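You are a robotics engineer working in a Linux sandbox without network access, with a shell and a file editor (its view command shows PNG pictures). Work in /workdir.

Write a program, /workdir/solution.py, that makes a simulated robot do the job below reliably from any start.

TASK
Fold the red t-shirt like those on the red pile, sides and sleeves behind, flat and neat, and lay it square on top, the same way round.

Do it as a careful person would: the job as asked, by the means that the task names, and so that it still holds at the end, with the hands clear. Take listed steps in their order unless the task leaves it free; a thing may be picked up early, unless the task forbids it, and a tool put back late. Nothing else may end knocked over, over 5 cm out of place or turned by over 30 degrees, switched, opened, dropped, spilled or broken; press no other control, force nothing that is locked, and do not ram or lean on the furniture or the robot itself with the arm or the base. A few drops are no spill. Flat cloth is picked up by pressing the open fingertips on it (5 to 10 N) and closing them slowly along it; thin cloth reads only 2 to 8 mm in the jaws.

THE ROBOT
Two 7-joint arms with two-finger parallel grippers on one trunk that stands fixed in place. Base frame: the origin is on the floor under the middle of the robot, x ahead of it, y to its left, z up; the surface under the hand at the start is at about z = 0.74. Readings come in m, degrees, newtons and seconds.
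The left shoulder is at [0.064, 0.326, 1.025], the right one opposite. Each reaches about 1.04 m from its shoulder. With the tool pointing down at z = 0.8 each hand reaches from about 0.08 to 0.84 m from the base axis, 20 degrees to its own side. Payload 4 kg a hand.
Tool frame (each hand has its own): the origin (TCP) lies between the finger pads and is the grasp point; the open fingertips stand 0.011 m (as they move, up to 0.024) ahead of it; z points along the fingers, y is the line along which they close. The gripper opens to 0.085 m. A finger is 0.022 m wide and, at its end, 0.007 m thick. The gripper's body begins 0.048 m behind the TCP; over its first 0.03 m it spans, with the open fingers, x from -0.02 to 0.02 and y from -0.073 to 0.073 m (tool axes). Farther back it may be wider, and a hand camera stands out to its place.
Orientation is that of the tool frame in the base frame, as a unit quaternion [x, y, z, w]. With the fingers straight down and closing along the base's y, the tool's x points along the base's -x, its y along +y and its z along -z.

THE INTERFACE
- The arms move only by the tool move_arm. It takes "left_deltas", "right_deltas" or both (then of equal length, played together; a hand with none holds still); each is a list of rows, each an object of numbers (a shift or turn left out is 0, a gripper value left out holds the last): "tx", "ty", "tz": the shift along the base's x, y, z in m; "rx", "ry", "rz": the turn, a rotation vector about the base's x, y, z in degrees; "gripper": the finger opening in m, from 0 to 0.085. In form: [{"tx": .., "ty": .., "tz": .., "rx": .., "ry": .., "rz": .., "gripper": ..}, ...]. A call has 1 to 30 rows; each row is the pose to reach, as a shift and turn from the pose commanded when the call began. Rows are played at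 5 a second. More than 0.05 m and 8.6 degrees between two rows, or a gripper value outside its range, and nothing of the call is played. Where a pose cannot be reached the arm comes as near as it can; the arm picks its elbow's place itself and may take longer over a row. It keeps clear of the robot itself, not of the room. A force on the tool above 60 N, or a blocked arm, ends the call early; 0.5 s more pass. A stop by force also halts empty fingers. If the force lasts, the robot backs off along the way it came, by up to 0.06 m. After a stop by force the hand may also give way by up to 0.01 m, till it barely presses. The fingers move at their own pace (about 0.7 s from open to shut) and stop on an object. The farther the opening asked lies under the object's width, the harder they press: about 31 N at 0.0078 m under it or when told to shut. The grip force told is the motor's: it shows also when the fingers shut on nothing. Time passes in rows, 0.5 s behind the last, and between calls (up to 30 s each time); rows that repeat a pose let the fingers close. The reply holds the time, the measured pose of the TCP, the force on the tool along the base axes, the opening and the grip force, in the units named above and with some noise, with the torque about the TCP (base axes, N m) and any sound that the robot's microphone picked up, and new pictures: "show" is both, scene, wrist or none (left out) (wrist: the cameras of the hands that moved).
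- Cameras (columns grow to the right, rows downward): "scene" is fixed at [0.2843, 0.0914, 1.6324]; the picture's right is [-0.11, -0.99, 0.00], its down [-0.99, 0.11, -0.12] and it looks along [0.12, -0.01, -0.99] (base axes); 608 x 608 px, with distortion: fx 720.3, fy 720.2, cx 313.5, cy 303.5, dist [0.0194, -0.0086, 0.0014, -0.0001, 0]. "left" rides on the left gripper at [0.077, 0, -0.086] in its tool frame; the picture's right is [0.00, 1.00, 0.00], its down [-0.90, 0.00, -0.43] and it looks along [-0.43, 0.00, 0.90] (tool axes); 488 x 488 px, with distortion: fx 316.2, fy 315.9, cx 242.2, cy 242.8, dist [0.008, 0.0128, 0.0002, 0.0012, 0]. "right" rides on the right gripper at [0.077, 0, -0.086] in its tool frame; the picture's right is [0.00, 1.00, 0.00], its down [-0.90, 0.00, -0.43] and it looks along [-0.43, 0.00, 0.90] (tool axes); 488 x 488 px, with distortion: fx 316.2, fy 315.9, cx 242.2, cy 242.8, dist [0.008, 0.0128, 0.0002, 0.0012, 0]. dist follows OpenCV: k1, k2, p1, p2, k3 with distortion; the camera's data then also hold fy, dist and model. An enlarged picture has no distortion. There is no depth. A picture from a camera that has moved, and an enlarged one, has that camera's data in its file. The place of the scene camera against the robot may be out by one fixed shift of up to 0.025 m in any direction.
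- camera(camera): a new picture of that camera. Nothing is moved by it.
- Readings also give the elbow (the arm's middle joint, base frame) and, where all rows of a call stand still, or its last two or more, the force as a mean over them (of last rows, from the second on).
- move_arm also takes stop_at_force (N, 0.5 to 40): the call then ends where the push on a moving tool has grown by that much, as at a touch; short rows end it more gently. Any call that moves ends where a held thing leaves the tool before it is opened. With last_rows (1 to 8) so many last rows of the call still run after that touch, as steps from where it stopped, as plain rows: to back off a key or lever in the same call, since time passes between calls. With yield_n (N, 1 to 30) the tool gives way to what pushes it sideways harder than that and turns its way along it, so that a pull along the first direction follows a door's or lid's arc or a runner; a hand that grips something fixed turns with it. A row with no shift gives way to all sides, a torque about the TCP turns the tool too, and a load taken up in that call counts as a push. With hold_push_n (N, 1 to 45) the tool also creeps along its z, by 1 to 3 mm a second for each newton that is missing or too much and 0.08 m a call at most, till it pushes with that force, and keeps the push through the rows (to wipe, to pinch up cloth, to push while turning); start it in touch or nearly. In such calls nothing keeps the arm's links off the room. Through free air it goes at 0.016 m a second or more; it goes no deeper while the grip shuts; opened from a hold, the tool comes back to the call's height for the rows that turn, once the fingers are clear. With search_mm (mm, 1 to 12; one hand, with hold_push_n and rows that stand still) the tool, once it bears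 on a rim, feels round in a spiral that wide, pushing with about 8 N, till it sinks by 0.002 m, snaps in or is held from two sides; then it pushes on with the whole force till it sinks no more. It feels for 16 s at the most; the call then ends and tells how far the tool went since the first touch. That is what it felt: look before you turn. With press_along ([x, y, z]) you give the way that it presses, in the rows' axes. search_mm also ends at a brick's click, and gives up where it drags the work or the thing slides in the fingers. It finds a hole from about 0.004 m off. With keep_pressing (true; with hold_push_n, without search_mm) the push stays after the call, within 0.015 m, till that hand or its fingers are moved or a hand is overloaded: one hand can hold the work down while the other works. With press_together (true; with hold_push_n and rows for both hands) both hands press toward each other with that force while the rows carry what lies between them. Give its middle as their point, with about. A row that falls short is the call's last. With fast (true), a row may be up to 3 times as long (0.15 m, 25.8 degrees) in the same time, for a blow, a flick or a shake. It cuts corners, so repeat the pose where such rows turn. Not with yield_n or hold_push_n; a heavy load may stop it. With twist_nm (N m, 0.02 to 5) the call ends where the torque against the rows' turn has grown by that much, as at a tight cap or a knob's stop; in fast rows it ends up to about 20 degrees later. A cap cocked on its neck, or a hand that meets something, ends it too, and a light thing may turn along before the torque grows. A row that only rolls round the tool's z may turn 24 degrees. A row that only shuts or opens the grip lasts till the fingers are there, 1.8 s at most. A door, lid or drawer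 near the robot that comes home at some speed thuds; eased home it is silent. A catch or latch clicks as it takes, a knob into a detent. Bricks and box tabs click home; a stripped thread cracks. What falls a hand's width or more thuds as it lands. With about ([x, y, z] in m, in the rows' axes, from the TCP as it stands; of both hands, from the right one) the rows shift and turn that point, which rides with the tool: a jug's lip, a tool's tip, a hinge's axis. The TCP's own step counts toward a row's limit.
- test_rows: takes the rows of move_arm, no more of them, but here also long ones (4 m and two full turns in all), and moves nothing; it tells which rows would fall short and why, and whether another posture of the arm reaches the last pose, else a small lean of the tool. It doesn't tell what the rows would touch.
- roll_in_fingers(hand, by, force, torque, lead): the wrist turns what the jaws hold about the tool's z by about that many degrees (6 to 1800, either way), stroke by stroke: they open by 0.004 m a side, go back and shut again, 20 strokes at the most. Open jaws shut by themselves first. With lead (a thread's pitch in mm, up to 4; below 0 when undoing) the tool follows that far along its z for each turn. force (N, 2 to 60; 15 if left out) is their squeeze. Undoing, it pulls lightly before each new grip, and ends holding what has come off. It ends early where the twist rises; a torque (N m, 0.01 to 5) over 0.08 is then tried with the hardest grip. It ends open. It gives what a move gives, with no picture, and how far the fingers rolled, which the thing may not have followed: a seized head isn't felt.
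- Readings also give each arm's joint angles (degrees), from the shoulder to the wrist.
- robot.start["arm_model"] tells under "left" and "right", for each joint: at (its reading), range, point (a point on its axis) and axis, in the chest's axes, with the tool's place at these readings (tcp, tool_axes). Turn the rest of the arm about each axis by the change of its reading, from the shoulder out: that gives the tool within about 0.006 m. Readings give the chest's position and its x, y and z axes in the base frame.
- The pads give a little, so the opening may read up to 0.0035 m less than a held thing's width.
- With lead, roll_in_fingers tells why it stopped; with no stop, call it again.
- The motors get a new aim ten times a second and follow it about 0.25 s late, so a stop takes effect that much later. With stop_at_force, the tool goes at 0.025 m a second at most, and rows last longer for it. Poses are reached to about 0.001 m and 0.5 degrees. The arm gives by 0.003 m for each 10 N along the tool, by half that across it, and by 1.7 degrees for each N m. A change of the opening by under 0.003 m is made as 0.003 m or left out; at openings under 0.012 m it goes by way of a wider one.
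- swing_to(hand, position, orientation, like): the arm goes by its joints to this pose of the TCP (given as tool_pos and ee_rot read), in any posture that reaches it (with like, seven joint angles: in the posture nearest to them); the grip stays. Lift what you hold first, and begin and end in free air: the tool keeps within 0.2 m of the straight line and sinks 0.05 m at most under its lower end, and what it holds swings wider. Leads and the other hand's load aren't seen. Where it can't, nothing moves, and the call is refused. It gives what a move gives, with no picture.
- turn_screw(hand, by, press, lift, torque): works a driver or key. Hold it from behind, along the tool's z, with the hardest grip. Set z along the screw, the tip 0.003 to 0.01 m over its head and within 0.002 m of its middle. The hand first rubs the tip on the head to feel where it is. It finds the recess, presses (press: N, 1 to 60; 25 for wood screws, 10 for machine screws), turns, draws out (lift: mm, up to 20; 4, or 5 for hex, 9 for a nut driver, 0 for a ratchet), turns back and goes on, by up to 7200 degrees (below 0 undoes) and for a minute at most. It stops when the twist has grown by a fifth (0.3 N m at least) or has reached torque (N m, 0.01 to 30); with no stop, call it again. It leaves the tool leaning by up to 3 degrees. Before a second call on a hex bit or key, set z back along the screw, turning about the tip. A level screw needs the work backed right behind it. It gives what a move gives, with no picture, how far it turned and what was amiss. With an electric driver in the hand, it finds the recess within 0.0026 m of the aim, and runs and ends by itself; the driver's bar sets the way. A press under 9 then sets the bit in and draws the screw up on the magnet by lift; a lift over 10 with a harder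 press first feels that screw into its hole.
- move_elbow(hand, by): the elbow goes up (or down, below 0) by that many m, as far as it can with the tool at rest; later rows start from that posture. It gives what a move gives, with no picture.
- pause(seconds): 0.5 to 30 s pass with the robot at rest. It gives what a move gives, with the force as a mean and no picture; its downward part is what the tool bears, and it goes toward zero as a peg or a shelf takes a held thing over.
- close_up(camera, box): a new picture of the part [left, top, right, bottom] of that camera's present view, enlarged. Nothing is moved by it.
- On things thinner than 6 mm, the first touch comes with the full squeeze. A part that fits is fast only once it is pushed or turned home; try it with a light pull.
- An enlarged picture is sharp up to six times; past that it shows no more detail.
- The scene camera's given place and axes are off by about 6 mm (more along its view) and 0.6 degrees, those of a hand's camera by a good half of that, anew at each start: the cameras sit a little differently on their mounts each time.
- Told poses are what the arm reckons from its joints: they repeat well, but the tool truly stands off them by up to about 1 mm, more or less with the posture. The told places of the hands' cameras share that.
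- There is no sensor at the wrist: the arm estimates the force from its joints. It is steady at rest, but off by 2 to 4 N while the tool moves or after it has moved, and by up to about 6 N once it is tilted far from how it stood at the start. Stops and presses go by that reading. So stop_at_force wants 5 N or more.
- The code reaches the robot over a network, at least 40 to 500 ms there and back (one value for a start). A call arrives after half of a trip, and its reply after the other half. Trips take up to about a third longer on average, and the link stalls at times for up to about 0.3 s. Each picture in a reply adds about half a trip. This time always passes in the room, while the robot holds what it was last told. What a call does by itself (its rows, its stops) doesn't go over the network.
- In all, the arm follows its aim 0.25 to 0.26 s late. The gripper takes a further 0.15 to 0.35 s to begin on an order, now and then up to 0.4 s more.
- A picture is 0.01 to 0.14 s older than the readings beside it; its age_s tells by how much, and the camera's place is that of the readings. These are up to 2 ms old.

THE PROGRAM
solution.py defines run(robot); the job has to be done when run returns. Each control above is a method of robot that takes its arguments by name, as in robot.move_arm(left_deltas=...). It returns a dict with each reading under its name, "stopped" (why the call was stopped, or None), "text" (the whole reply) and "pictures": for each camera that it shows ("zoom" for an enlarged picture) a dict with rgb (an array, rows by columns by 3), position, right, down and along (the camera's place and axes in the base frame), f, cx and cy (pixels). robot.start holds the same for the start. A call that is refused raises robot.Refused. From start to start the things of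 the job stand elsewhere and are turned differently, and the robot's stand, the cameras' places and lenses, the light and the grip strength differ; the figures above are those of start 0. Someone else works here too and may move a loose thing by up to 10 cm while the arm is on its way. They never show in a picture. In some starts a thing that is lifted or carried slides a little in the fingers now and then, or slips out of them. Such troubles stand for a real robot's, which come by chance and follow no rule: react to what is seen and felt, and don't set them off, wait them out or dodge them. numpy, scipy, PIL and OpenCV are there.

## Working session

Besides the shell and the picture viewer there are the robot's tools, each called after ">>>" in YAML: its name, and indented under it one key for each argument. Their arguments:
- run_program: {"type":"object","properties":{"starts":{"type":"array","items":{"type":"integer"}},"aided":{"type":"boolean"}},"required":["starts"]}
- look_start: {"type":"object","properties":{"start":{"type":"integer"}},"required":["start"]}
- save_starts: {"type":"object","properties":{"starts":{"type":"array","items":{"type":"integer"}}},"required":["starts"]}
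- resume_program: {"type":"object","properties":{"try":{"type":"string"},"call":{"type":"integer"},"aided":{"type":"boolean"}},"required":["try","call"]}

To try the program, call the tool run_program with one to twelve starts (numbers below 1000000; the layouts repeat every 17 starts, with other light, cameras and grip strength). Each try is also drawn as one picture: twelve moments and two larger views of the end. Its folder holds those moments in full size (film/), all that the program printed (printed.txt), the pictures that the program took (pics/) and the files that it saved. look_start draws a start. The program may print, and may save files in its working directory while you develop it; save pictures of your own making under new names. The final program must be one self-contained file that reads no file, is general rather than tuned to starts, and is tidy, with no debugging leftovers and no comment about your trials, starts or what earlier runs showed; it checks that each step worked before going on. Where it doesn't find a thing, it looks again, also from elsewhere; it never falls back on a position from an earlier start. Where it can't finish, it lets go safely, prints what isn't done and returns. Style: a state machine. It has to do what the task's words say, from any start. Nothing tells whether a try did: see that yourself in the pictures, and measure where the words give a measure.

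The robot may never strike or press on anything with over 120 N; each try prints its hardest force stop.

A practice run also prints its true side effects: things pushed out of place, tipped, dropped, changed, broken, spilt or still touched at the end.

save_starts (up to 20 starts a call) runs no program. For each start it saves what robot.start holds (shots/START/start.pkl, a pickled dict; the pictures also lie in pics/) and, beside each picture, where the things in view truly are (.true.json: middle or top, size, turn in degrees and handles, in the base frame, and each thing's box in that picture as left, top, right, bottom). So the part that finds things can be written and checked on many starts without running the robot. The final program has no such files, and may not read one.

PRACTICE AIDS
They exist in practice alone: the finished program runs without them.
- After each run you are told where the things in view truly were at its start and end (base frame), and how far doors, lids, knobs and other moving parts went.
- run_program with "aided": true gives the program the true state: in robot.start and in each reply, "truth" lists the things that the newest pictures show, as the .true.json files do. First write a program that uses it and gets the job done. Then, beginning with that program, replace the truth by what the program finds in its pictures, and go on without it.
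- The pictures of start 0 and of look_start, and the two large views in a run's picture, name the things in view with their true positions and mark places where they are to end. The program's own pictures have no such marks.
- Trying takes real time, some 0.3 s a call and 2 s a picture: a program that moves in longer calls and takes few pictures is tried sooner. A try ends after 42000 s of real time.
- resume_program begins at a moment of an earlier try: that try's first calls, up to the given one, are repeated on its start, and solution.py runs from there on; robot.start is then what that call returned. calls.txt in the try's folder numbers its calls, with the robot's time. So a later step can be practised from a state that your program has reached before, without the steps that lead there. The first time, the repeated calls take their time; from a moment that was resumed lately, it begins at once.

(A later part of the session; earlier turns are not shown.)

```bash
cd /workdir; sed -n '/== zlay/,$p' runs/019_start1/log.txt | grep -v '^      T' | cut -c1-260; grep -E 'pile' runs/019_start1/log.txt; grep -h -E 'reach|short|sound|REFUSED' runs/019_start*/log.txt | cut -c1-300 | head; grep -h recover runs/019_start*/log.txt
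```

```text
== zlay
32 115.6s/447 move8 l[0.6895,0.3995,1.22] w85.3 F[-0.4,0.0,-0.1] g0 J[-14,35,-24,30,17,94,-5] r[0.6613,-0.0546,1.2195] w85.3 F[-1.8,-0.3,-1.4] g0 J[17,36,-24,31,18,89,-6] 
33 118.1s/458 move2 l[0.4907,0.4127,1.22] w85.3 F[1.7,-0.1,1.3] g0 J[-30,13,-27,62,7,96,-6] r[0.4879,0.013,1.2204] w85.3 F[0.2,-0.1,-0.1] g0 J[28,32,-29,34,18,106,-7] 
   hover right 0 [3. 1.]
   hover left 0 [-0. -0.]
34 120.5s/468 move6 l[0.6865,0.3864,0.8566] w20.5 F[0.7,-0.1,0.8] g0 J[-13,55,-19,57,16,71,-24] r[0.4375,0.2932,0.8638] w19.5 F[-0.3,-0.4,2.3] g0 J[56,69,-19,24,20,84,-43] 
35 126.0s/491 move19 l[0.8095,-0.0892,1.3714] w20.5 F[0.6,2.1,0.2] g0 J[26,40,-11,29,12,38,-17] r[0.5611,-0.0414,1.3812] w20.1 F[1.1,-1.5,-0.7] g0 J[20,19,-21,34,12,88,-52]  left hand out of reach, approached as far as the arm can: row 17 (row 17: the arm woul
36 128.0s/499 move18 l[0.8092,-0.121,1.3551] w20.5 F[-1.6,1.9,2.2] g0 J[28,43,-11,27,12,38,-18] r[0.5548,-0.0638,1.3578] w19.5 F[-0.1,-0.4,-0.2] g0 J[15,14,-22,46,9,81,-51]  left hand out of reach, approached as far as the arm can: row 1 (row 1: the arm would 
SETBACK a hand fell short
37 131.6s/514 swin0 l[0.4797,0.4102,1.1911] w20.5 F[1.0,-0.6,0.9] g0 J[-5,8,8,71,-2,90,2] 
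38 135.8s/529 swin0 r[0.3598,-0.6501,1.1906] w19.5 F[-0.2,-0.8,-0.4] g0 J[-10,12,50,71,-11,91,10] 
== back
39 138.9s/542 move4 l[0.4799,0.4107,1.1899] w85.3 F[-0.3,0.4,-0.2] g0 J[-5,8,8,72,-2,90,1] r[0.6556,-0.4174,1.1903] w85.3 F[0.5,-0.5,-0.8] g0 J[3,35,34,35,-23,100,9] 
   pile [ 0.695 -0.424] -108.2
40 147.0s/580 move30 l[0.4803,0.4095,1.1903] w85.3 F[0.6,1.3,-0.4] g0 J[-5,9,8,71,-1,90,2] r[0.6956,-0.3978,0.8247] w85.3 F[0.8,-0.3,-0.2] g0 J[12,62,47,58,-42,75,-80] 
41 148.1s/585 move1 l[0.4803,0.4095,1.1903] w85.3 F[1.3,1.3,0.2] g0 J[-5,9,8,71,-1,90,2] r[0.6949,-0.3978,0.8956] w85.3 F[-0.4,-0.6,-0.8] g0 J[12,58,49,53,-40,83,-82] 
42 151.6s/598 move9 l[0.4798,0.4106,1.1894] w85.3 F[0.3,-0.8,-0.4] g0 J[-5,8,8,72,-2,89,1] r[0.664,-0.2177,1.1904] w85.3 F[0.0,-1.6,-1.4] g0 J[18,38,30,29,-22,102,7] 
   pile [ 0.709 -0.217] -105.9
== rec
43 153.9s/606 move6 l[0.4803,0.4095,1.19] w35.7 F[0.3,0.8,-0.5] g0 J[-4,9,8,71,-1,90,1] 
44 155.0s/610 swin0 l[0.4801,0.4096,1.1901] w35.7 F[0.6,0.7,0.2] g0 J[-5,9,8,72,-1,90,2] 
45 157.0s/617 move6 r[0.6631,-0.2181,1.1889] w35.7 F[0.3,-1.4,-1.4] g0 J[19,37,30,30,-21,101,7] 
46 159.8s/627 swin0 r[0.3601,-0.6514,1.1898] w35.7 F[-0.7,-1.0,-1.1] g0 J[-12,12,48,70,-11,92,10] 
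47 161.4s/633 swin0 l[0.3994,0.3598,1.3007] w35.7 F[2.1,0.6,0.7] g0 J[-7,-6,-1,68,0,98,5] 
48 164.5s/643 swin0 r[0.4001,-0.3602,1.3002] w35.7 F[-0.8,-1.1,-1.2] g0 J[2,-6,6,68,1,98,5] 
49 166.1s/652 move1 l[0.3803,0.3605,1.3001] w84.9 F[0.5,-0.5,0.5] g0 J[-7,-3,-1,64,0,106,6] r[0.3806,-0.3598,1.301] w84.9 F[1.2,-1.0,-0.8] g0 J[2,-4,6,64,1,106,5] 
50 167.9s/660 move3 l[0.6186,0.36,1.3019] w85.3 F[-1.6,1.2,1.6] g0 J[-4,13,-2,54,0,78,3] r[0.6186,-0.3611,1.3007] w84.9 F[-0.8,-1.3,-0.9] g0 J[1,13,7,55,-3,78,5] 
   recover -> inspect [0.617 0.193] [0.614 0.195]
END None
table [0.361 0.752] -0.2 0.776 pile [ 0.703 -0.211] -108.5 0.269 0.35 print 0.0074 len 1.5
   pile [ 0.695 -0.424] -108.2
   pile [ 0.695 -0.424] -108.2
   pile [ 0.709 -0.217] -105.9
35 126.0s/491 move19 l[0.8095,-0.0892,1.3714] w20.5 F[0.6,2.1,0.2] g0 J[26,40,-11,29,12,38,-17] r[0.5611,-0.0414,1.3812] w20.1 F[1.1,-1.5,-0.7] g0 J[20,19,-21,34,12,88,-52]  left hand out of reach, approached as far as the arm can: row 17 (row 17: the arm would meet the other arm; short by 0.021 m a
36 128.0s/499 move18 l[0.8092,-0.121,1.3551] w20.5 F[-1.6,1.9,2.2] g0 J[28,43,-11,27,12,38,-18] r[0.5548,-0.0638,1.3578] w19.5 F[-0.1,-0.4,-0.2] g0 J[15,14,-22,46,9,81,-51]  left hand out of reach, approached as far as the arm can: row 1 (row 1: the arm would meet the other arm; short by 0.015 m and
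SETBACK a hand fell short
33 109.4s/395 move20 l[0.8033,-0.1139,1.3724] w19.6 F[-1.8,0.5,-0.5] g0 J[24,44,-33,25,34,41,-23] r[0.5515,-0.0531,1.3808] w19.6 F[0.4,0.2,-1.0] g0 J[27,16,-5,37,2,88,-50]  left hand out of reach, approached as far as the arm can: row 18 (row 18: the arm would meet the other arm; short by 0.018 m an
   recover -> inspect [0.617 0.193] [0.614 0.195]
   recover -> inspect [ 0.602 -0.191] [ 0.6   -0.192]
   recover -> inspect [0.458 0.167] [0.456 0.173]
   recover -> inspect [ 0.427 -0.214] [ 0.421 -0.213]
   recover -> inspect [ 0.586 -0.112] [ 0.581 -0.119]
   recover -> inspect [0.572 0.111] [0.567 0.119]
   recover -> inspect [ 0.508 -0.368] [ 0.503 -0.363]
   recover -> inspect [0.407 0.042] [0.402 0.046]
   recover -> inspect [ 0.407 -0.343] [ 0.4   -0.338]
   recover -> inspect [0.492 0.139] [0.487 0.149]
   recover -> inspect [0.549 0.066] [0.548 0.073]
   recover -> inspect [0.556 0.477] [0.554 0.48 ]
```

```bash
cd /workdir; grep -l 'would meet' runs/0*/log.txt; grep -h 'would meet' runs/01[5-9]*/log.txt | cut -c1-210; grep -n 'meet the other' runs/019_start1/calls.txt | cut -c1-600; for k in 6 11 16; do sed -n '/== zlay/,/== back/p' runs/019_start$k/log.txt | grep -v '^      T' | sed -n '6,9p' | cut -c1-200; done; sed -n '/== lay_on_pile/,+8p' runs/018_start40/log.txt | grep -v '^      T' | head -6 | cut -c1-200
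```

```text
runs/009_start7/log.txt
runs/010_start0/log.txt
runs/013_start1/log.txt
runs/019_start1/log.txt
runs/019_start6/log.txt
35 126.0s/491 move19 l[0.8095,-0.0892,1.3714] w20.5 F[0.6,2.1,0.2] g0 J[26,40,-11,29,12,38,-17] r[0.5611,-0.0414,1.3812] w20.1 F[1.1,-1.5,-0.7] g0 J[20,19,-21,34,12,88,-52]  left hand out of reach, approached a
36 128.0s/499 move18 l[0.8092,-0.121,1.3551] w20.5 F[-1.6,1.9,2.2] g0 J[28,43,-11,27,12,38,-18] r[0.5548,-0.0638,1.3578] w19.5 F[-0.1,-0.4,-0.2] g0 J[15,14,-22,46,9,81,-51]  left hand out of reach, approached a
33 109.4s/395 move20 l[0.8033,-0.1139,1.3724] w19.6 F[-1.8,0.5,-0.5] g0 J[24,44,-33,25,34,41,-23] r[0.5515,-0.0531,1.3808] w19.6 F[0.4,0.2,-1.0] g0 J[27,16,-5,37,2,88,-50]  left hand out of reach, approached as
32 104.3s/371 move5 l[0.6247,0.3853,0.8551] w19.6 F[0.2,0.6,-1.5] g0 J[-22,49,-32,75,26,64,-39] r[0.3839,0.2691,0.864] w19.6 F[0.2,-0.9,-0.7] g0 J[58,62,-11,37,10,81,-39] 
33 109.4s/395 move20 l[0.8033,-0.1139,1.3724] w19.6 F[-1.8,0.5,-0.5] g0 J[24,44,-33,25,34,41,-23] r[0.5515,-0.0531,1.3808] w19.6 F[0.4,0.2,-1.0] g0 J[27,16,-5,37,2,88,-50]  left hand out of reach, app
34 114.6s/415 move18 l[0.6718,-0.4531,1.0616] w19.6 F[0.7,0.0,0.8] g0 J[48,69,-20,25,34,19,-79] r[0.4139,-0.5209,1.0769] w19.6 F[-0.4,0.0,1.0] g0 J[-23,12,7,87,-2,81,42] 
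35 119.0s/431 move15 l[0.7843,-0.2231,0.8564] w19.6 F[-1.2,1.3,-0.2] g0 J[32,76,-29,25,35,43,-23] r[0.5415,-0.1251,0.8614] w19.6 F[0.6,-0.6,0.4] g0 J[22,29,-1,113,3,14,-50] 
   hover left 0 [-0. -0.]
33 110.0s/628 move5 l[0.6126,0.3657,0.8547] w20.4 F[1.4,1.6,0.3] g0 J[-2,43,3,79,-3,58,-25] r[0.3815,0.2278,0.8627] w19.9 F[0.1,0.0,-1.5] g0 J[56,56,-9,52,8,73,-33] 
34 114.3s/644 move18 l[0.6354,-0.0875,1.3794] w20.4 F[0.1,1.1,-0.5] g0 J[35,30,-4,26,3,72,-21] r[0.3765,-0.0252,1.3846] w19.9 F[-1.8,0.1,0.8] g0 J[42,9,-3,37,0,106,-60] 
35 118.7s/659 move18 l[0.5244,-0.4147,1.0711] w20.4 F[0.2,1.8,0.1] g0 J[58,56,1,27,-1,53,-73] r[0.2648,-0.5,1.0762] w19.9 F[-0.4,0.6,0.0] g0 J[37,-18,58,108,15,82,34] 
32 101.7s/372 move6 l[0.6818,0.3589,0.8539] w20.4 F[1.9,-0.1,0.4] g0 J[-12,54,-23,60,20,69,-30] r[0.4308,0.2631,0.8613] w19.6 F[-1.0,0.1,-0.6] g0 J[56,67,-8,27,8,86,-39] 
33 106.9s/393 move18 l[0.7462,-0.078,1.3766] w20.4 F[0.4,0.5,0.5] g0 J[27,37,-14,25,12,56,-30] r[0.4778,-0.0722,1.384] w19.6 F[-1.1,1.1,-1.6] g0 J[29,16,-5,28,2,106,-36] 
34 111.4s/409 move18 l[0.7041,-0.4214,1.0629] w20.4 F[-0.2,0.5,0.9] g0 J[48,67,-6,25,8,19,-80] r[0.4711,-0.5624,1.0773] w19.6 F[-1.3,0.3,-0.5] g0 J[-27,22,4,73,-1,84,58] 
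35 115.8s/427 move15 l[0.7507,-0.1734,0.8599] w20.4 F[-0.3,0.1,0.5] g0 J[34,70,-12,27,13,55,-32] r[0.4926,-0.1423,0.8627] w19.6 F[-0.7,0.1,-1.0] g0 J[24,33,0,97,0,49,-31] 
== lay_on_pile
   variant 1 span 0.256
51 204.9s/6452 move22 l[0.7782,-0.1167,1.333] w6.5 F[-2.4,-0.8,-1.4] g35 J[26,42,-24,26,24,48,-21] r[0.5345,-0.0537,1.3402] w6.8 F[3.0,1.1,0.1] g7 J[27,10,-4,54,2,76,-49] 
52 210.0s/6778 move16 l[0.6715,-0.4437,1.0232] w6.5 F[-1.1,-3.0,-1.9] g35 J[49,69,-13,26,20,20,-61] r[0.4163,-0.4614,1.0325] w6.5 F[3.4,0.8,-0.9] g5 J[-13,11,10,97,-2,72,24] 
53 215.4s/7137 move14 l[0.7563,-0.2061,0.8195] w6.5 F[-1.8,-3.2,3.6] g36 J[34,76,-21,24,24,50,-22] r[0.5199,-0.1185,0.8227] w6.5 F[1.9,1.4,-0.5] g5 J[27,34,4,110,-6,21,-41] 
54 218.2s/7363 move6 r[0.5078,-0.1251,0.9204] w45.2 F[1.3,-0.1,-0.1] g0 J[29,22,6,106,-4,36,-42] 
```

```bash
cd /workdir; cat dev/skel.py | head -30; cat dev/zl.py; grep -n 'would meet' runs/019_start1/*.txt | cut -c1-100; grep -o 'left hand out of reach.*' runs/019_start1/log.txt
```

```text
import pickle,re,glob,numpy as np
from scipy.spatial.transform import Rotation as R
S=pickle.load(open('/workdir/shots/0/start.pkl','rb')); CH=np.array(S['chest position'])
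def fk(h,q):
    m=S['arm_model'][h]; P=np.array(m['point']+[m['tcp']],float); A=np.array(m['axis'],float); T=np.array(m['tool_axes'],float)
    for i in range(7):
        r=R.from_rotvec(A[i]/np.linalg.norm(A[i])*np.radians(q[i]-m['at'][i])); P[i+1:]=r.apply(P[i+1:]-P[i])+P[i]
        if i<6: A[i+1:]=r.apply(A[i+1:])
        T=r.apply(T)
    return P+CH,T
def parts(h,q):
    P,T=fk(h,q); seg=lambda a,b,n=12:np.linspace(a,b,n)
    return {'up':seg(P[1],P[3]),'fore':seg(P[3],P[5]),'hand':seg(P[5],P[7]-0.06*T[2]),'cam':(P[7]+0.077*T[0]-0.1*T[2])[None]}
def gap(ql,qr):
    a,b=parts('left',ql),parts('right',qr)
    return min((np.linalg.norm(x[:,None]-y[None],axis=2).min(),i,j) for i,x in a.items() for j,y in b.items())
if __name__=='__main__':
    out=[]
    for f in glob.glob('/workdir/runs/0*/log.txt'):
        q={}
        for l in open(f):
            if not re.match(r'\d+ ',l): continue
            for h,j in re.findall(r' ([lr])\[.*?J(\[.*?\])',l): q[h]=eval(j)
            if len(q)==2:
                g=gap(q['l'],q['r']); meet='meet the other' in l
                if g[0]<0.16 or meet: out.append((round(g[0],3),g[1],g[2],meet,f.split('/')[-2],l.split()[0],re.findall(r'\(row \d+',l)[:1],l.split()[2]))
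    for o in sorted(out)[:40]: print(*o)
import sys; sys.path.insert(0,'/workdir/dev')
from pk import *
ims=[]
for a in sys.argv[3:]:
    run='/workdir/runs/'+a.replace('_','_start'); d,n=state(run,'lay_on_pile'); p=d['pile'][2]; pile=Packet(p['centre'],p['up'],p['width'],p['length'])
    P=[load(f) for f in sorted(glob.glob(f'{run}/pics/*_right.png'))]
    L=[l for l in open(run+'/log.txt') if re.match(r'\d+ ',l) and n<int(l.split()[0])<=n+3]
    for l in L[1:2]+L[2:3]:
        r=np.array(eval(re.search(r' r(\[[^\]]*\])',l).group(1))); lp=np.array(eval(re.search(r' l(\[[^\]]*\])',l).group(1)))
        q=min(P,key=lambda q:abs(norm(q['position']-r)-0.1154)+abs(q['position'][2]-r[2]-0.09)*.3+0*1)
        q=min([q for q in P if abs(norm(q['position']-r)-0.1154)<0.006],key=lambda q:norm(q['position']-(r+0)-0.0)*0+norm((r-q['position'])@np.array([q['right'],q['down'],q['along']]).T-[0,0.0325,0.1107]))
        im=np.ascontiguousarray(np.clip(cv2.resize(q['rgb'],None,fx=1.6,fy=1.6,interpolation=cv2.INTER_CUBIC)*1.35,0,255).astype(np.uint8)[...,::-1])
        f=lambda xy,z=0.78:tuple(int(v) for v in project(q,at(xy,z))*1.6)
        for s in(-0.139,-0.05,0.05,0.139): cv2.line(im,f(pile.point(-0.177,s)),f(pile.point(0.177,s)),(255,255,0),1)
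        for u in(-0.177,0,0.177): cv2.line(im,f(pile.point(u,-0.139)),f(pile.point(u,0.139)),(255,255,0),1)
        cv2.circle(im,f(r[:2]),4,(0,255,0),-1)
        cv2.putText(im,a,(4,14),0,.5,(0,0,0),2)
        if l is L[1]: ims.append(cv2.resize(im[0:520,130:650],(400,400),interpolation=cv2.INTER_AREA)); cv2.putText(ims[-1],a,(4,14),0,.5,(0,255,255),2)
        t=truth_at(run,int(l.split()[0]))['red t-shirt'][0]
        print(a,'L',np.round(pile.local(lp),3),'R',np.round(pile.local(r),3),[(*np.round(pile.local(np.array(c)),3).tolist(),round(c[2]-0.779,3)) for c in t['own_corners']+[t['neck']]])

tile(ims,int(sys.argv[2]),sys.argv[1])
runs/019_start1/log.txt:69:35 126.0s/491 move19 l[0.8095,-0.0892,1.3714] w20.5 F[0.6,2.1,0.2] g0 J[2
runs/019_start1/log.txt:70:36 128.0s/499 move18 l[0.8092,-0.121,1.3551] w20.5 F[-1.6,1.9,2.2] g0 J[2
left hand out of reach, approached as far as the arm can: row 17 (row 17: the arm would meet the other arm; short by 0.021 m and 3.0 degrees)
left hand out of reach, approached as far as the arm can: row 1 (row 1: the arm would meet the other arm; short by 0.015 m and 1.0 degrees)
```

```bash
cd /workdir; ls; wc -l src/*.py; cat dev/build.sh; cat dev/cfg_main.py; cat dev/wrap.py
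```

```text
dev
o.png
o2.png
o3.png
pics
runs
shots
solution.py
src
start0
   62 src/a_head.py
  249 src/b_arms.py
  386 src/c_see.py
  328 src/d_cell.py
  542 src/e_job.py
   11 src/f_run.py
 1578 total
#!/bin/sh
cd /workdir; cat src/[a-e]*.py dev/wrap.py dev/cfg.py > solution.py; python3 -m py_compile solution.py; rm -rf __pycache__
def configure(job,k): pass


# ================= development wrapper
import pickle, time, traceback, os
class Tap:
    def __init__(s,robot,n=0):
        s.r=robot; s.start=robot.start; s.Refused=robot.Refused; s.n=n; s.t0=time.time(); s.f=open('log.txt','a'); s.truth=[]; s.last=robot.start; s.job=None
    def log(s,*a): print(*a,file=s.f,flush=True)
    def __getattr__(s,name):
        f=getattr(s.r,name)
        def call(**kw):
            extra=False
            if name=='move_arm' and kw.get('show','none')=='none' and min(s.last['left_width'],s.last['right_width'])<0.02 and FILM: kw['show']='both'
            try: rep=f(**kw)
            except s.Refused as e: s.log('REFUSED',name,e); raise
            s.n+=1
            if 'left_width' in rep: s.last=rep
            r=s.last; rows=len(kw.get('left_deltas') or kw.get('right_deltas') or [])
            hs=[h for h in HANDS if h+'_deltas' in kw or kw.get('hand')==h]
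            s.log(f"{s.n} {rep.get('time_s',0):.1f}s/{time.time()-s.t0:.0f} {name[:4]}{rows}{'F' if 'stop_at_force' in kw else ''}",*[f"{h[0]}{np.round(r[h+'_tool_pos'],4).tolist()} w{r[h+'_width']*1000:.1f} F{r[h+'_contact_force']} g{r[h+'_grip_force']:.0f} J{np.round(r[h+'_joint angles']).astype(int).tolist()}".replace(', ',',') for h in hs],(rep.get('stopped') or '')[:70],*[l[:150] for l in rep.get('text','').split('\n') if 'reach' in l or 'short' in l or 'sound' in l])
            if 'truth' in rep and rep.get('pictures'):
                t=rep['truth']; t=t['things'] if isinstance(t,dict) else t
                s.truth.append((s.n,t))
                for x in t:
                    if x['name']=='red t-shirt': s.log('      T',f"neck{x['neck']} own{x['own_corners']} top{x['top_z']} open{x['lies_open']}".replace(', ',','))
            return rep
        return call
def snapshot(job,state,n):
    d={k:v for k,v in vars(job).items() if k!='arms'}
    a={k:v for k,v in vars(job.arms).items() if k!='robot'}
    def enc(v):
        if isinstance(v,(Pose,Arm,Frame,Packet,Pattern)): return ('@',type(v).__name__,{k:enc(x) for k,x in vars(v).items()})
        if isinstance(v,dict): return {k:enc(x) for k,x in v.items() if k not in('pictures','truth')}
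        if isinstance(v,(Blob,TopView)) or callable(v): return None
        return v
    pickle.dump((enc(d),enc(a),state,n),open(f'state_{n:03d}_{state}.pkl','wb'))
def restore(job,path,tap):
    def dec(v):
        if isinstance(v,tuple) and len(v)==3 and isinstance(v[0],str) and v[0]=='@':
            o=object.__new__(globals()[v[1]]); vars(o).update({k:dec(x) for k,x in v[2].items()}); return o
        if isinstance(v,dict): return {k:dec(x) for k,x in v.items()}
        return v
    d,a,state,n=pickle.load(open(path,'rb'))
    vars(job).update(dec(d)); vars(job.arms).update(dec(a)); tap.n=n
    return state
def dump_view(view,name,marks=(),blob=None):
    im=np.clip(np.dstack([view.grey*(1-view.red*.9),view.grey*(1-view.red*.9),view.grey*(1+2.2*view.red)])*1.15,0,255).astype(np.uint8)
    if blob is not None:
        ij=np.round((blob.outline-view.low)/view.cell).astype(int); im[ij[::3,0],ij[::3,1]]=(255,255,0)
    for m in marks:
        i,j=np.round((np.asarray(m)-view.low)/view.cell).astype(int); cv2.circle(im,(int(j),int(i)),2,(0,255,0),-1)
    cv2.imwrite(name,im[::-1,::-1])
def run(robot):
    tap=Tap(robot)
    if RESUME:
        tap.start=pickle.load(open('/workdir/shots/0/start.pkl','rb'))
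    job=Job(tap); state='survey'
    if RESUME: state=restore(job,RESUME,tap); state=RESUME_STATE or state
    k=int(os.getcwd().split('start')[-1].split('_')[0]) if 'start' in os.getcwd() else 0
    configure(job,k)
    cloth=job.cloth
    def cloth2(pictures,near,*a,**kw):
        pickle.dump((pictures,near,a,kw),open(f'look_{tap.n:03d}.pkl','wb'))
        b=cloth(pictures,near,*a,**kw); return b
    job.cloth=cloth2
    pinch=job.pinch
    def pinch2(places,*a,**kw):
        tap.log('   pinch',{h:(np.round(p[0],3).tolist(),round(heading(p[1]))) for h,p in places.items()},kw); return pinch(places,*a,**kw)
    tension=job.tension
    def tension2():
        t=tension(); tap.log('   tension',round(t,1),'span',round(norm(job.arms.pos('left')-job.arms.pos('right')),3)); return t
    job.tension=tension2
    sides=job.sides
    def sides2(shirt):
        out=sides(shirt); al=find_sides(shirt)
        tap.log('   sides',[(round(1000*float(x.doubt),1),bool(x.open_hem),round(heading(x.top.up)),round(heading(x.top.out))) for x in al[:3]],'print',round(shirt.print_area,4),'area',round(shirt.area,3))
        return out
    job.sides=sides2
    job.note=lambda *a: tap.log('  ',*a)
    job.keep=lambda pics,c: pickle.dump((pics,c,(),{'height':0.05}),open(f'look_{tap.n:03d}.pkl','wb'))
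    lane=job.plan_lane
    def lane2(*a):
        l,t=lane(*a); tap.log('   lane',a[0].span,a[1],l.corner.round(3),round(heading(l.back)),'travel',round(t,2)); return l,t
    job.plan_lane=lane2
    job.pinch=pinch2
    step=job.step
    def step2(state):
        name=state.__name__
        if name in SPECIAL: SPECIAL[name](job,tap); return None
        if tap.last.get('time_s',0)>TMAX and name in('take_corner','take_opposite','lay_diagonal','lay_by_side'): print('too late',name); return None
        tap.log('==',name); snapshot(job,name,tap.n); n=job.setbacks
        nxt=step(state)
        if job.setbacks>n: tap.log('SETBACK')
        if name=='survey' and job.pile: tap.log('table',job.table.corner.round(3),round(heading(job.table.back),1),round(job.table.depth,3),'pile',job.pile.centre.round(3),round(heading(job.pile.up)-90,1),round(job.pile.width,3),round(job.pile.length,3),'print',round(job.print_area,4),'len',round(job.table.length,2))
        return nxt
    job.step=step2
    if RESUME:
        job.survey=getattr(job,state)
    try:
        try: job.run()
        except GiveUp as reason:
            print(f"Not done: {reason}."); tap.log('GIVEUP',reason); job.wind_up()
        else: tap.log('END',job.fault)
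    except Exception as e:
        tap.log(traceback.format_exc()); print('error',repr(e)[:100])
    pickle.dump(tap.truth,open('truth.pkl','wb'))
RESUME=None; RESUME_STATE=None; TMAX=300; FILM=True; SPECIAL={}
```

```bash
cd /workdir; cat src/a_head.py src/b_arms.py
```

```text
"""Unfolds a crumpled t-shirt, folds it like those on the pile and lays it on top."""
from typing import NamedTuple

import cv2
import numpy as np
from scipy import ndimage, optimize
from scipy.spatial.transform import Rotation

HANDS = ("left", "right")
OPEN = 0.085
CLEAR = 0.125
FINGERS_DOWN = Rotation.from_quat([0, 1, 0, 0])


class Setback(Exception):
    """A step did not work; the state machine looks again and goes on from what it sees."""


class Missed(Setback):
    """A pinch or a look came up empty; nothing was changed, so the step can be tried again."""


class Stuck(Setback):
    """An arm did not get where it was sent."""


class GiveUp(Exception):
    """The job cannot be finished."""


def norm(v):
    return np.linalg.norm(v, axis=-1)


def unit(v):
    v = np.asarray(v, float)
    return v / max(norm(v), 1e-9)


def heading(v):
    return float(np.degrees(np.arctan2(v[1], v[0])))


def toward(degrees):
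    return np.array([np.cos(np.radians(degrees)), np.sin(np.radians(degrees))])


def left_of(v):
    return np.array([-v[1], v[0]])


def wrap(degrees, period=360.0):
    return (degrees + period / 2) % period - period / 2


def at(xy, z):
    return np.array([xy[0], xy[1], z], float)


def other(hand):
    return HANDS[hand == "left"]


# ---------------------------------------------------------------- moving

def finger_reach(opening):
    """How far the fingertips stand ahead of the TCP: they swing forward as they close."""
    return np.sqrt(0.0578 ** 2 - (opening / 2 - 0.0054) ** 2) - 0.0333


def pointing(tilts):
    """The directions of fingers that are tilted by so many degrees toward x and y."""
    angle = np.radians(norm(tilts))
    return np.column_stack([np.radians(tilts) * np.sinc(angle / np.pi)[:, None], -np.cos(angle)])


class Pose:
    """A place for the TCP. `yaw` turns the hand about its fingers (at 180 they close along y,
    with the camera on the far side); `lean` tilts the fingers away from the shoulder and
    `tilt` toward a direction on the table, in degrees."""

    def __init__(self, pos, yaw=None, grip=None, lean=0.0, tilt=(0.0, 0.0)):
        self.pos = np.array(pos, float)
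        self.yaw, self.grip, self.lean = yaw, grip, lean
        self.tilt = np.array(tilt, float)

    def but(self, **changes):
        return Pose(**{**vars(self), **changes})

    def raised(self, by):
        return self.but(pos=self.pos + [0, 0, by])

    def blend(self, goal, t):
        def mix(a, b):
            return a + (b - a) * t
        return Pose(mix(self.pos, goal.pos), mix(self.yaw, goal.yaw), goal.grip,
                    mix(self.lean, goal.lean), mix(self.tilt, goal.tilt))


class Arm:
    """What one arm can reach, and how its hand has to lean to get there."""

    def __init__(self, model, chest):
        points = np.array(model["point"])
        self.shoulder = np.array([*points[0][:2], points[1][2]]) + chest
        self.upper = norm(points[3] - points[1])
        self.fore = norm(points[5] - points[3])
        self.hand = norm(np.array(model["tcp"]) - points[5])

    def radius(self, xy):
        return norm(np.asarray(xy)[..., :2] - self.shoulder[:2])

    def azimuth(self, xy):
        return heading(np.asarray(xy)[:2] - self.shoulder[:2])

    def spare(self, pos):
        """How much farther the stretched arm could reach."""
        return self.upper + self.fore + self.hand - 0.025 - norm(np.asarray(pos) - self.shoulder)

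    def strain(self, pos, tilts):
        """How far elbow and wrist would be beyond their easy ranges with each of these tilts."""
        fingers = pointing(tilts)
        wrist = pos - self.shoulder - self.hand * fingers
        out, span = norm(wrist[:, :2]) + 1e-9, norm(wrist)
        cosine = (span ** 2 + self.fore ** 2 - self.upper ** 2) / (2 * span * self.fore)
        slope = np.arctan2(wrist[:, 2], out) - np.arccos(np.clip(cosine, -1, 1))
        forearm = np.column_stack([wrist[:, :2] * (np.cos(slope) / out)[:, None], np.sin(slope)])
        bend = np.degrees(np.arccos(np.clip((forearm * fingers).sum(1), -1, 1)))
        return np.maximum.reduce([span - (self.upper + self.fore - 0.018), 0.275 - span, (bend - 106) / 300, 0 * span])

    def easy_tilt(self, pose):
        """The pose's tilt, leant in or out as far as the arm needs."""
        extra = np.arange(-60, 135, 0.25)
        tilts = pose.tilt + (pose.lean + extra)[:, None] * toward(self.azimuth(pose.pos))
        return tilts[np.argmin(self.strain(pose.pos, tilts) + 1e-6 * np.abs(extra))]

    def orientation(self, pose):
        tilt = np.radians(self.easy_tilt(pose))
        return (Rotation.from_rotvec([tilt[1], -tilt[0], 0])
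                * Rotation.from_euler("z", pose.yaw, degrees=True) * FINGERS_DOWN)

    def fingertips(self, pose):
        """From the TCP to the place where the shut fingers hold cloth."""
        return self.orientation(pose).apply([0, 0, 0.018])

    def skeleton(self, pose):
        """Points along the arm, with its elbow up, and at the hand's camera."""
        turn = self.orientation(pose)
        wrist, palm, camera = pose.pos + turn.apply([[0, 0, -self.hand], [0, 0, -0.06], [0.06, 0, -0.1]])
        span, way = norm(wrist - self.shoulder), unit(wrist - self.shoulder)
        foot = min((span ** 2 + self.upper ** 2 - self.fore ** 2) / (2 * span), self.upper)
        elbow = self.shoulder + foot * way + np.sqrt(self.upper ** 2 - foot ** 2) * unit([0, 0, 1] - way[2] * way)
        joints = self.shoulder, elbow, wrist, palm
        return np.vstack([np.linspace(a, b, 9) for a, b in zip(joints, joints[1:])] + [camera])

    def overlook(self, xy, z, level):
        """A pose at height z from which the hand's camera sees this place past the fingers."""
        out = toward(self.azimuth(xy))
        for radius in np.arange(max(self.radius(xy), 0.27), 0.24, -0.02):
            pos = at(self.shoulder[:2] + radius * out, z)
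            lean = self.easy_tilt(Pose(pos)) @ out
            slant = np.degrees(np.arctan2(self.radius(xy) - radius - 0.04, z + 0.1 - level))
            if self.spare(pos) > 0.03 and lean <= slant + 16:
                break
        return Pose(pos, self.yaw_for(xy), OPEN, lean=max(lean, slant + 14))

    def yaw_for(self, xy, wish=None):
        """The yaw nearest to `wish` that the wrist allows there; by default the middle of its range."""
        middle = self.azimuth(xy) + 180
        return middle if wish is None else float(np.clip(wish, middle - 160, middle + 160))


class Arms:
    """Both arms, moved together through lists of poses."""

    def __init__(self, robot):
        self.robot = robot
        self.reading = dict(robot.start)
        chest = np.array(robot.start["chest position"])
        self.arm = {h: Arm(robot.start["arm_model"][h], chest) for h in HANDS}
        self.pose = {}
        self.sent = {}

    def __getitem__(self, hand):
        return self.arm[hand]

    def pos(self, hand):
        return np.array(self.reading[hand + "_tool_pos"], float)

    def rot(self, hand):
        return Rotation.from_quat(self.reading[hand + "_ee_rot"])

    def width(self, hand):
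        return self.reading[hand + "_width"]

    def force(self, hand):
        return np.array(self.reading[hand + "_contact_force"], float)

    def gap(self, poses):
        """How near the two arms come to each other in these poses."""
        left, right = (self.arm[hand].skeleton(poses[hand]) for hand in HANDS)
        return norm(left[:, None] - right).min()

    def grasp(self, hand):
        """Where on the table the cloth in this hand is held."""
        return (self.pose[hand].pos + self.arm[hand].fingertips(self.pose[hand]))[:2]

    def call(self, control, **arguments):
        try:
            reply = control(**arguments)
        except self.robot.Refused as refusal:
            raise Stuck(str(refusal)) from refusal
        self.reading.update(reply)
        return reply["stopped"]

    def swing(self, hand, pose):
        """Goes to the pose with the elbow up and the wrist's joints near their middles."""
        turn = self.arm[hand].orientation(pose)
        like = [-self.arm[hand].azimuth(pose.pos), 0, 0, 65, 0, 95, 0]
        self.call(self.robot.swing_to, hand=hand, position=pose.pos.tolist(), orientation=turn.as_quat().tolist(), like=like)
        self.pose[hand] = pose.but(grip=self.width(hand))
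        self.sent[hand] = (pose.pos, turn)

    def settle(self):
        """Brings up again the elbows that have drifted round to the side."""
        for hand in HANDS:
            if abs(self.reading[hand + "_joint angles"][2]) > 55:
                self.swing(hand, self.pose[hand])

    def _leg(self, starts, goals, step, turn):
        """Rows from one pose to the next, for all hands in step."""
        fine = np.linspace(0, 1, 25)
        need = np.zeros(len(fine) - 1)
        for hand, goal in goals.items():
            poses = [starts[hand].blend(goal, t) for t in fine]
            turns = Rotation.concatenate([self.arm[hand].orientation(p) for p in poses])
            angles = np.degrees((turns[1:] * turns[:-1].inv()).magnitude())
            shift = norm(goal.pos - starts[hand].pos) / len(need)
            need = np.maximum(need, np.maximum(angles / turn, shift / step))
        total = np.concatenate([[0], np.cumsum(need + 1e-9)])
        count = max(1, int(np.ceil(total[-1] - 1e-3)))
        times = np.interp(np.linspace(0, total[-1], count + 1)[1:], total, fine)
        return [{h: starts[h].blend(goals[h], t) for h in goals} for t in times]

    def rows(self, ways, step, turn):
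        now = {h: self.pose[h] for h in ways}
        rows = []
        for k in range(max(map(len, ways.values()))):
            goals = {}
            for hand, way in ways.items():
                goal = way[min(k, len(way) - 1)]
                goals[hand] = goal.but(yaw=now[hand].yaw if goal.yaw is None else goal.yaw,
                                       grip=now[hand].grip if goal.grip is None else goal.grip)
            rows += self._leg(now, goals, step[min(k, len(step) - 1)], turn)
            now = goals
        return rows

    def move(self, ways, step=0.048, turn=14, rest=0, **options):
        """Moves the hands through their poses, `step` m a row (one value, or one for each leg).
        Returns the reason if the call was stopped on the way, else None."""
        ways = {h: w if isinstance(w, list) else [w] for h, w in ways.items()}
        rows = self.rows(ways, np.atleast_1d(step), 6.5 if "stop_at_force" in options else turn)
        rows += [rows[-1]] * rest
        show = options.pop("show", "none")
        for first in range(0, len(rows), 30):
            part = rows[first:first + 30]
            stop = self._play(part, show=show if first + 30 >= len(rows) else "none", **options)
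            if stop:
                return stop
        return None

    def _play(self, rows, **options):
        deltas, fast = {}, False
        for hand in rows[0]:
            base_pos, base_turn = last_pos, last_turn = self.sent[hand]
            deltas[hand + "_deltas"] = []
            for pose in (row[hand] for row in rows):
                turn = self.arm[hand].orientation(pose)
                fast |= bool(norm(pose.pos - last_pos) > 0.0495
                             or np.degrees((turn * last_turn.inv()).magnitude()) > 8.4)
                last_pos, last_turn = pose.pos, turn
                values = [*(pose.pos - base_pos), *(turn * base_turn.inv()).as_rotvec(degrees=True),
                          np.clip(pose.grip, 0, OPEN)]
                deltas[hand + "_deltas"].append(
                    dict(zip(("tx", "ty", "tz", "rx", "ry", "rz", "gripper"), map(float, values))))
        if fast:
            options["fast"] = True
        stop = self.call(self.robot.move_arm, **deltas, **options)
        if not stop and any(norm(self.pos(hand) - pose.pos) > 0.035 for hand, pose in rows[-1].items()):
            stop = "a hand fell short"
        for hand, pose in rows[-1].items():
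            if stop:
                turn = self.rot(hand).inv()
                pose = min([row[hand] for row in reversed(rows)] + [self.pose[hand]],
                           key=lambda p: norm(p.pos - self.pos(hand))
                           + 0.1 * (self.arm[hand].orientation(p) * turn).magnitude())
                pose = pose.but(pos=self.pos(hand))
            self.pose[hand] = pose
            loaded = norm(self.force(hand)) > 6 and not stop
            self.sent[hand] = ((pose.pos, self.arm[hand].orientation(pose)) if loaded
                               else (self.pos(hand), self.rot(hand)))
        return stop

    def pictures(self, hands):
        """The hand cameras' pictures of the last call, each with its gripper's opening."""
        shown = self.reading["pictures"]
        return [dict(shown[hand], opening=self.width(hand)) for hand in hands]

    def holds(self, hand):
        return 0.0008 < self.width(hand) < 0.03 and self.pose[hand].grip == 0
```

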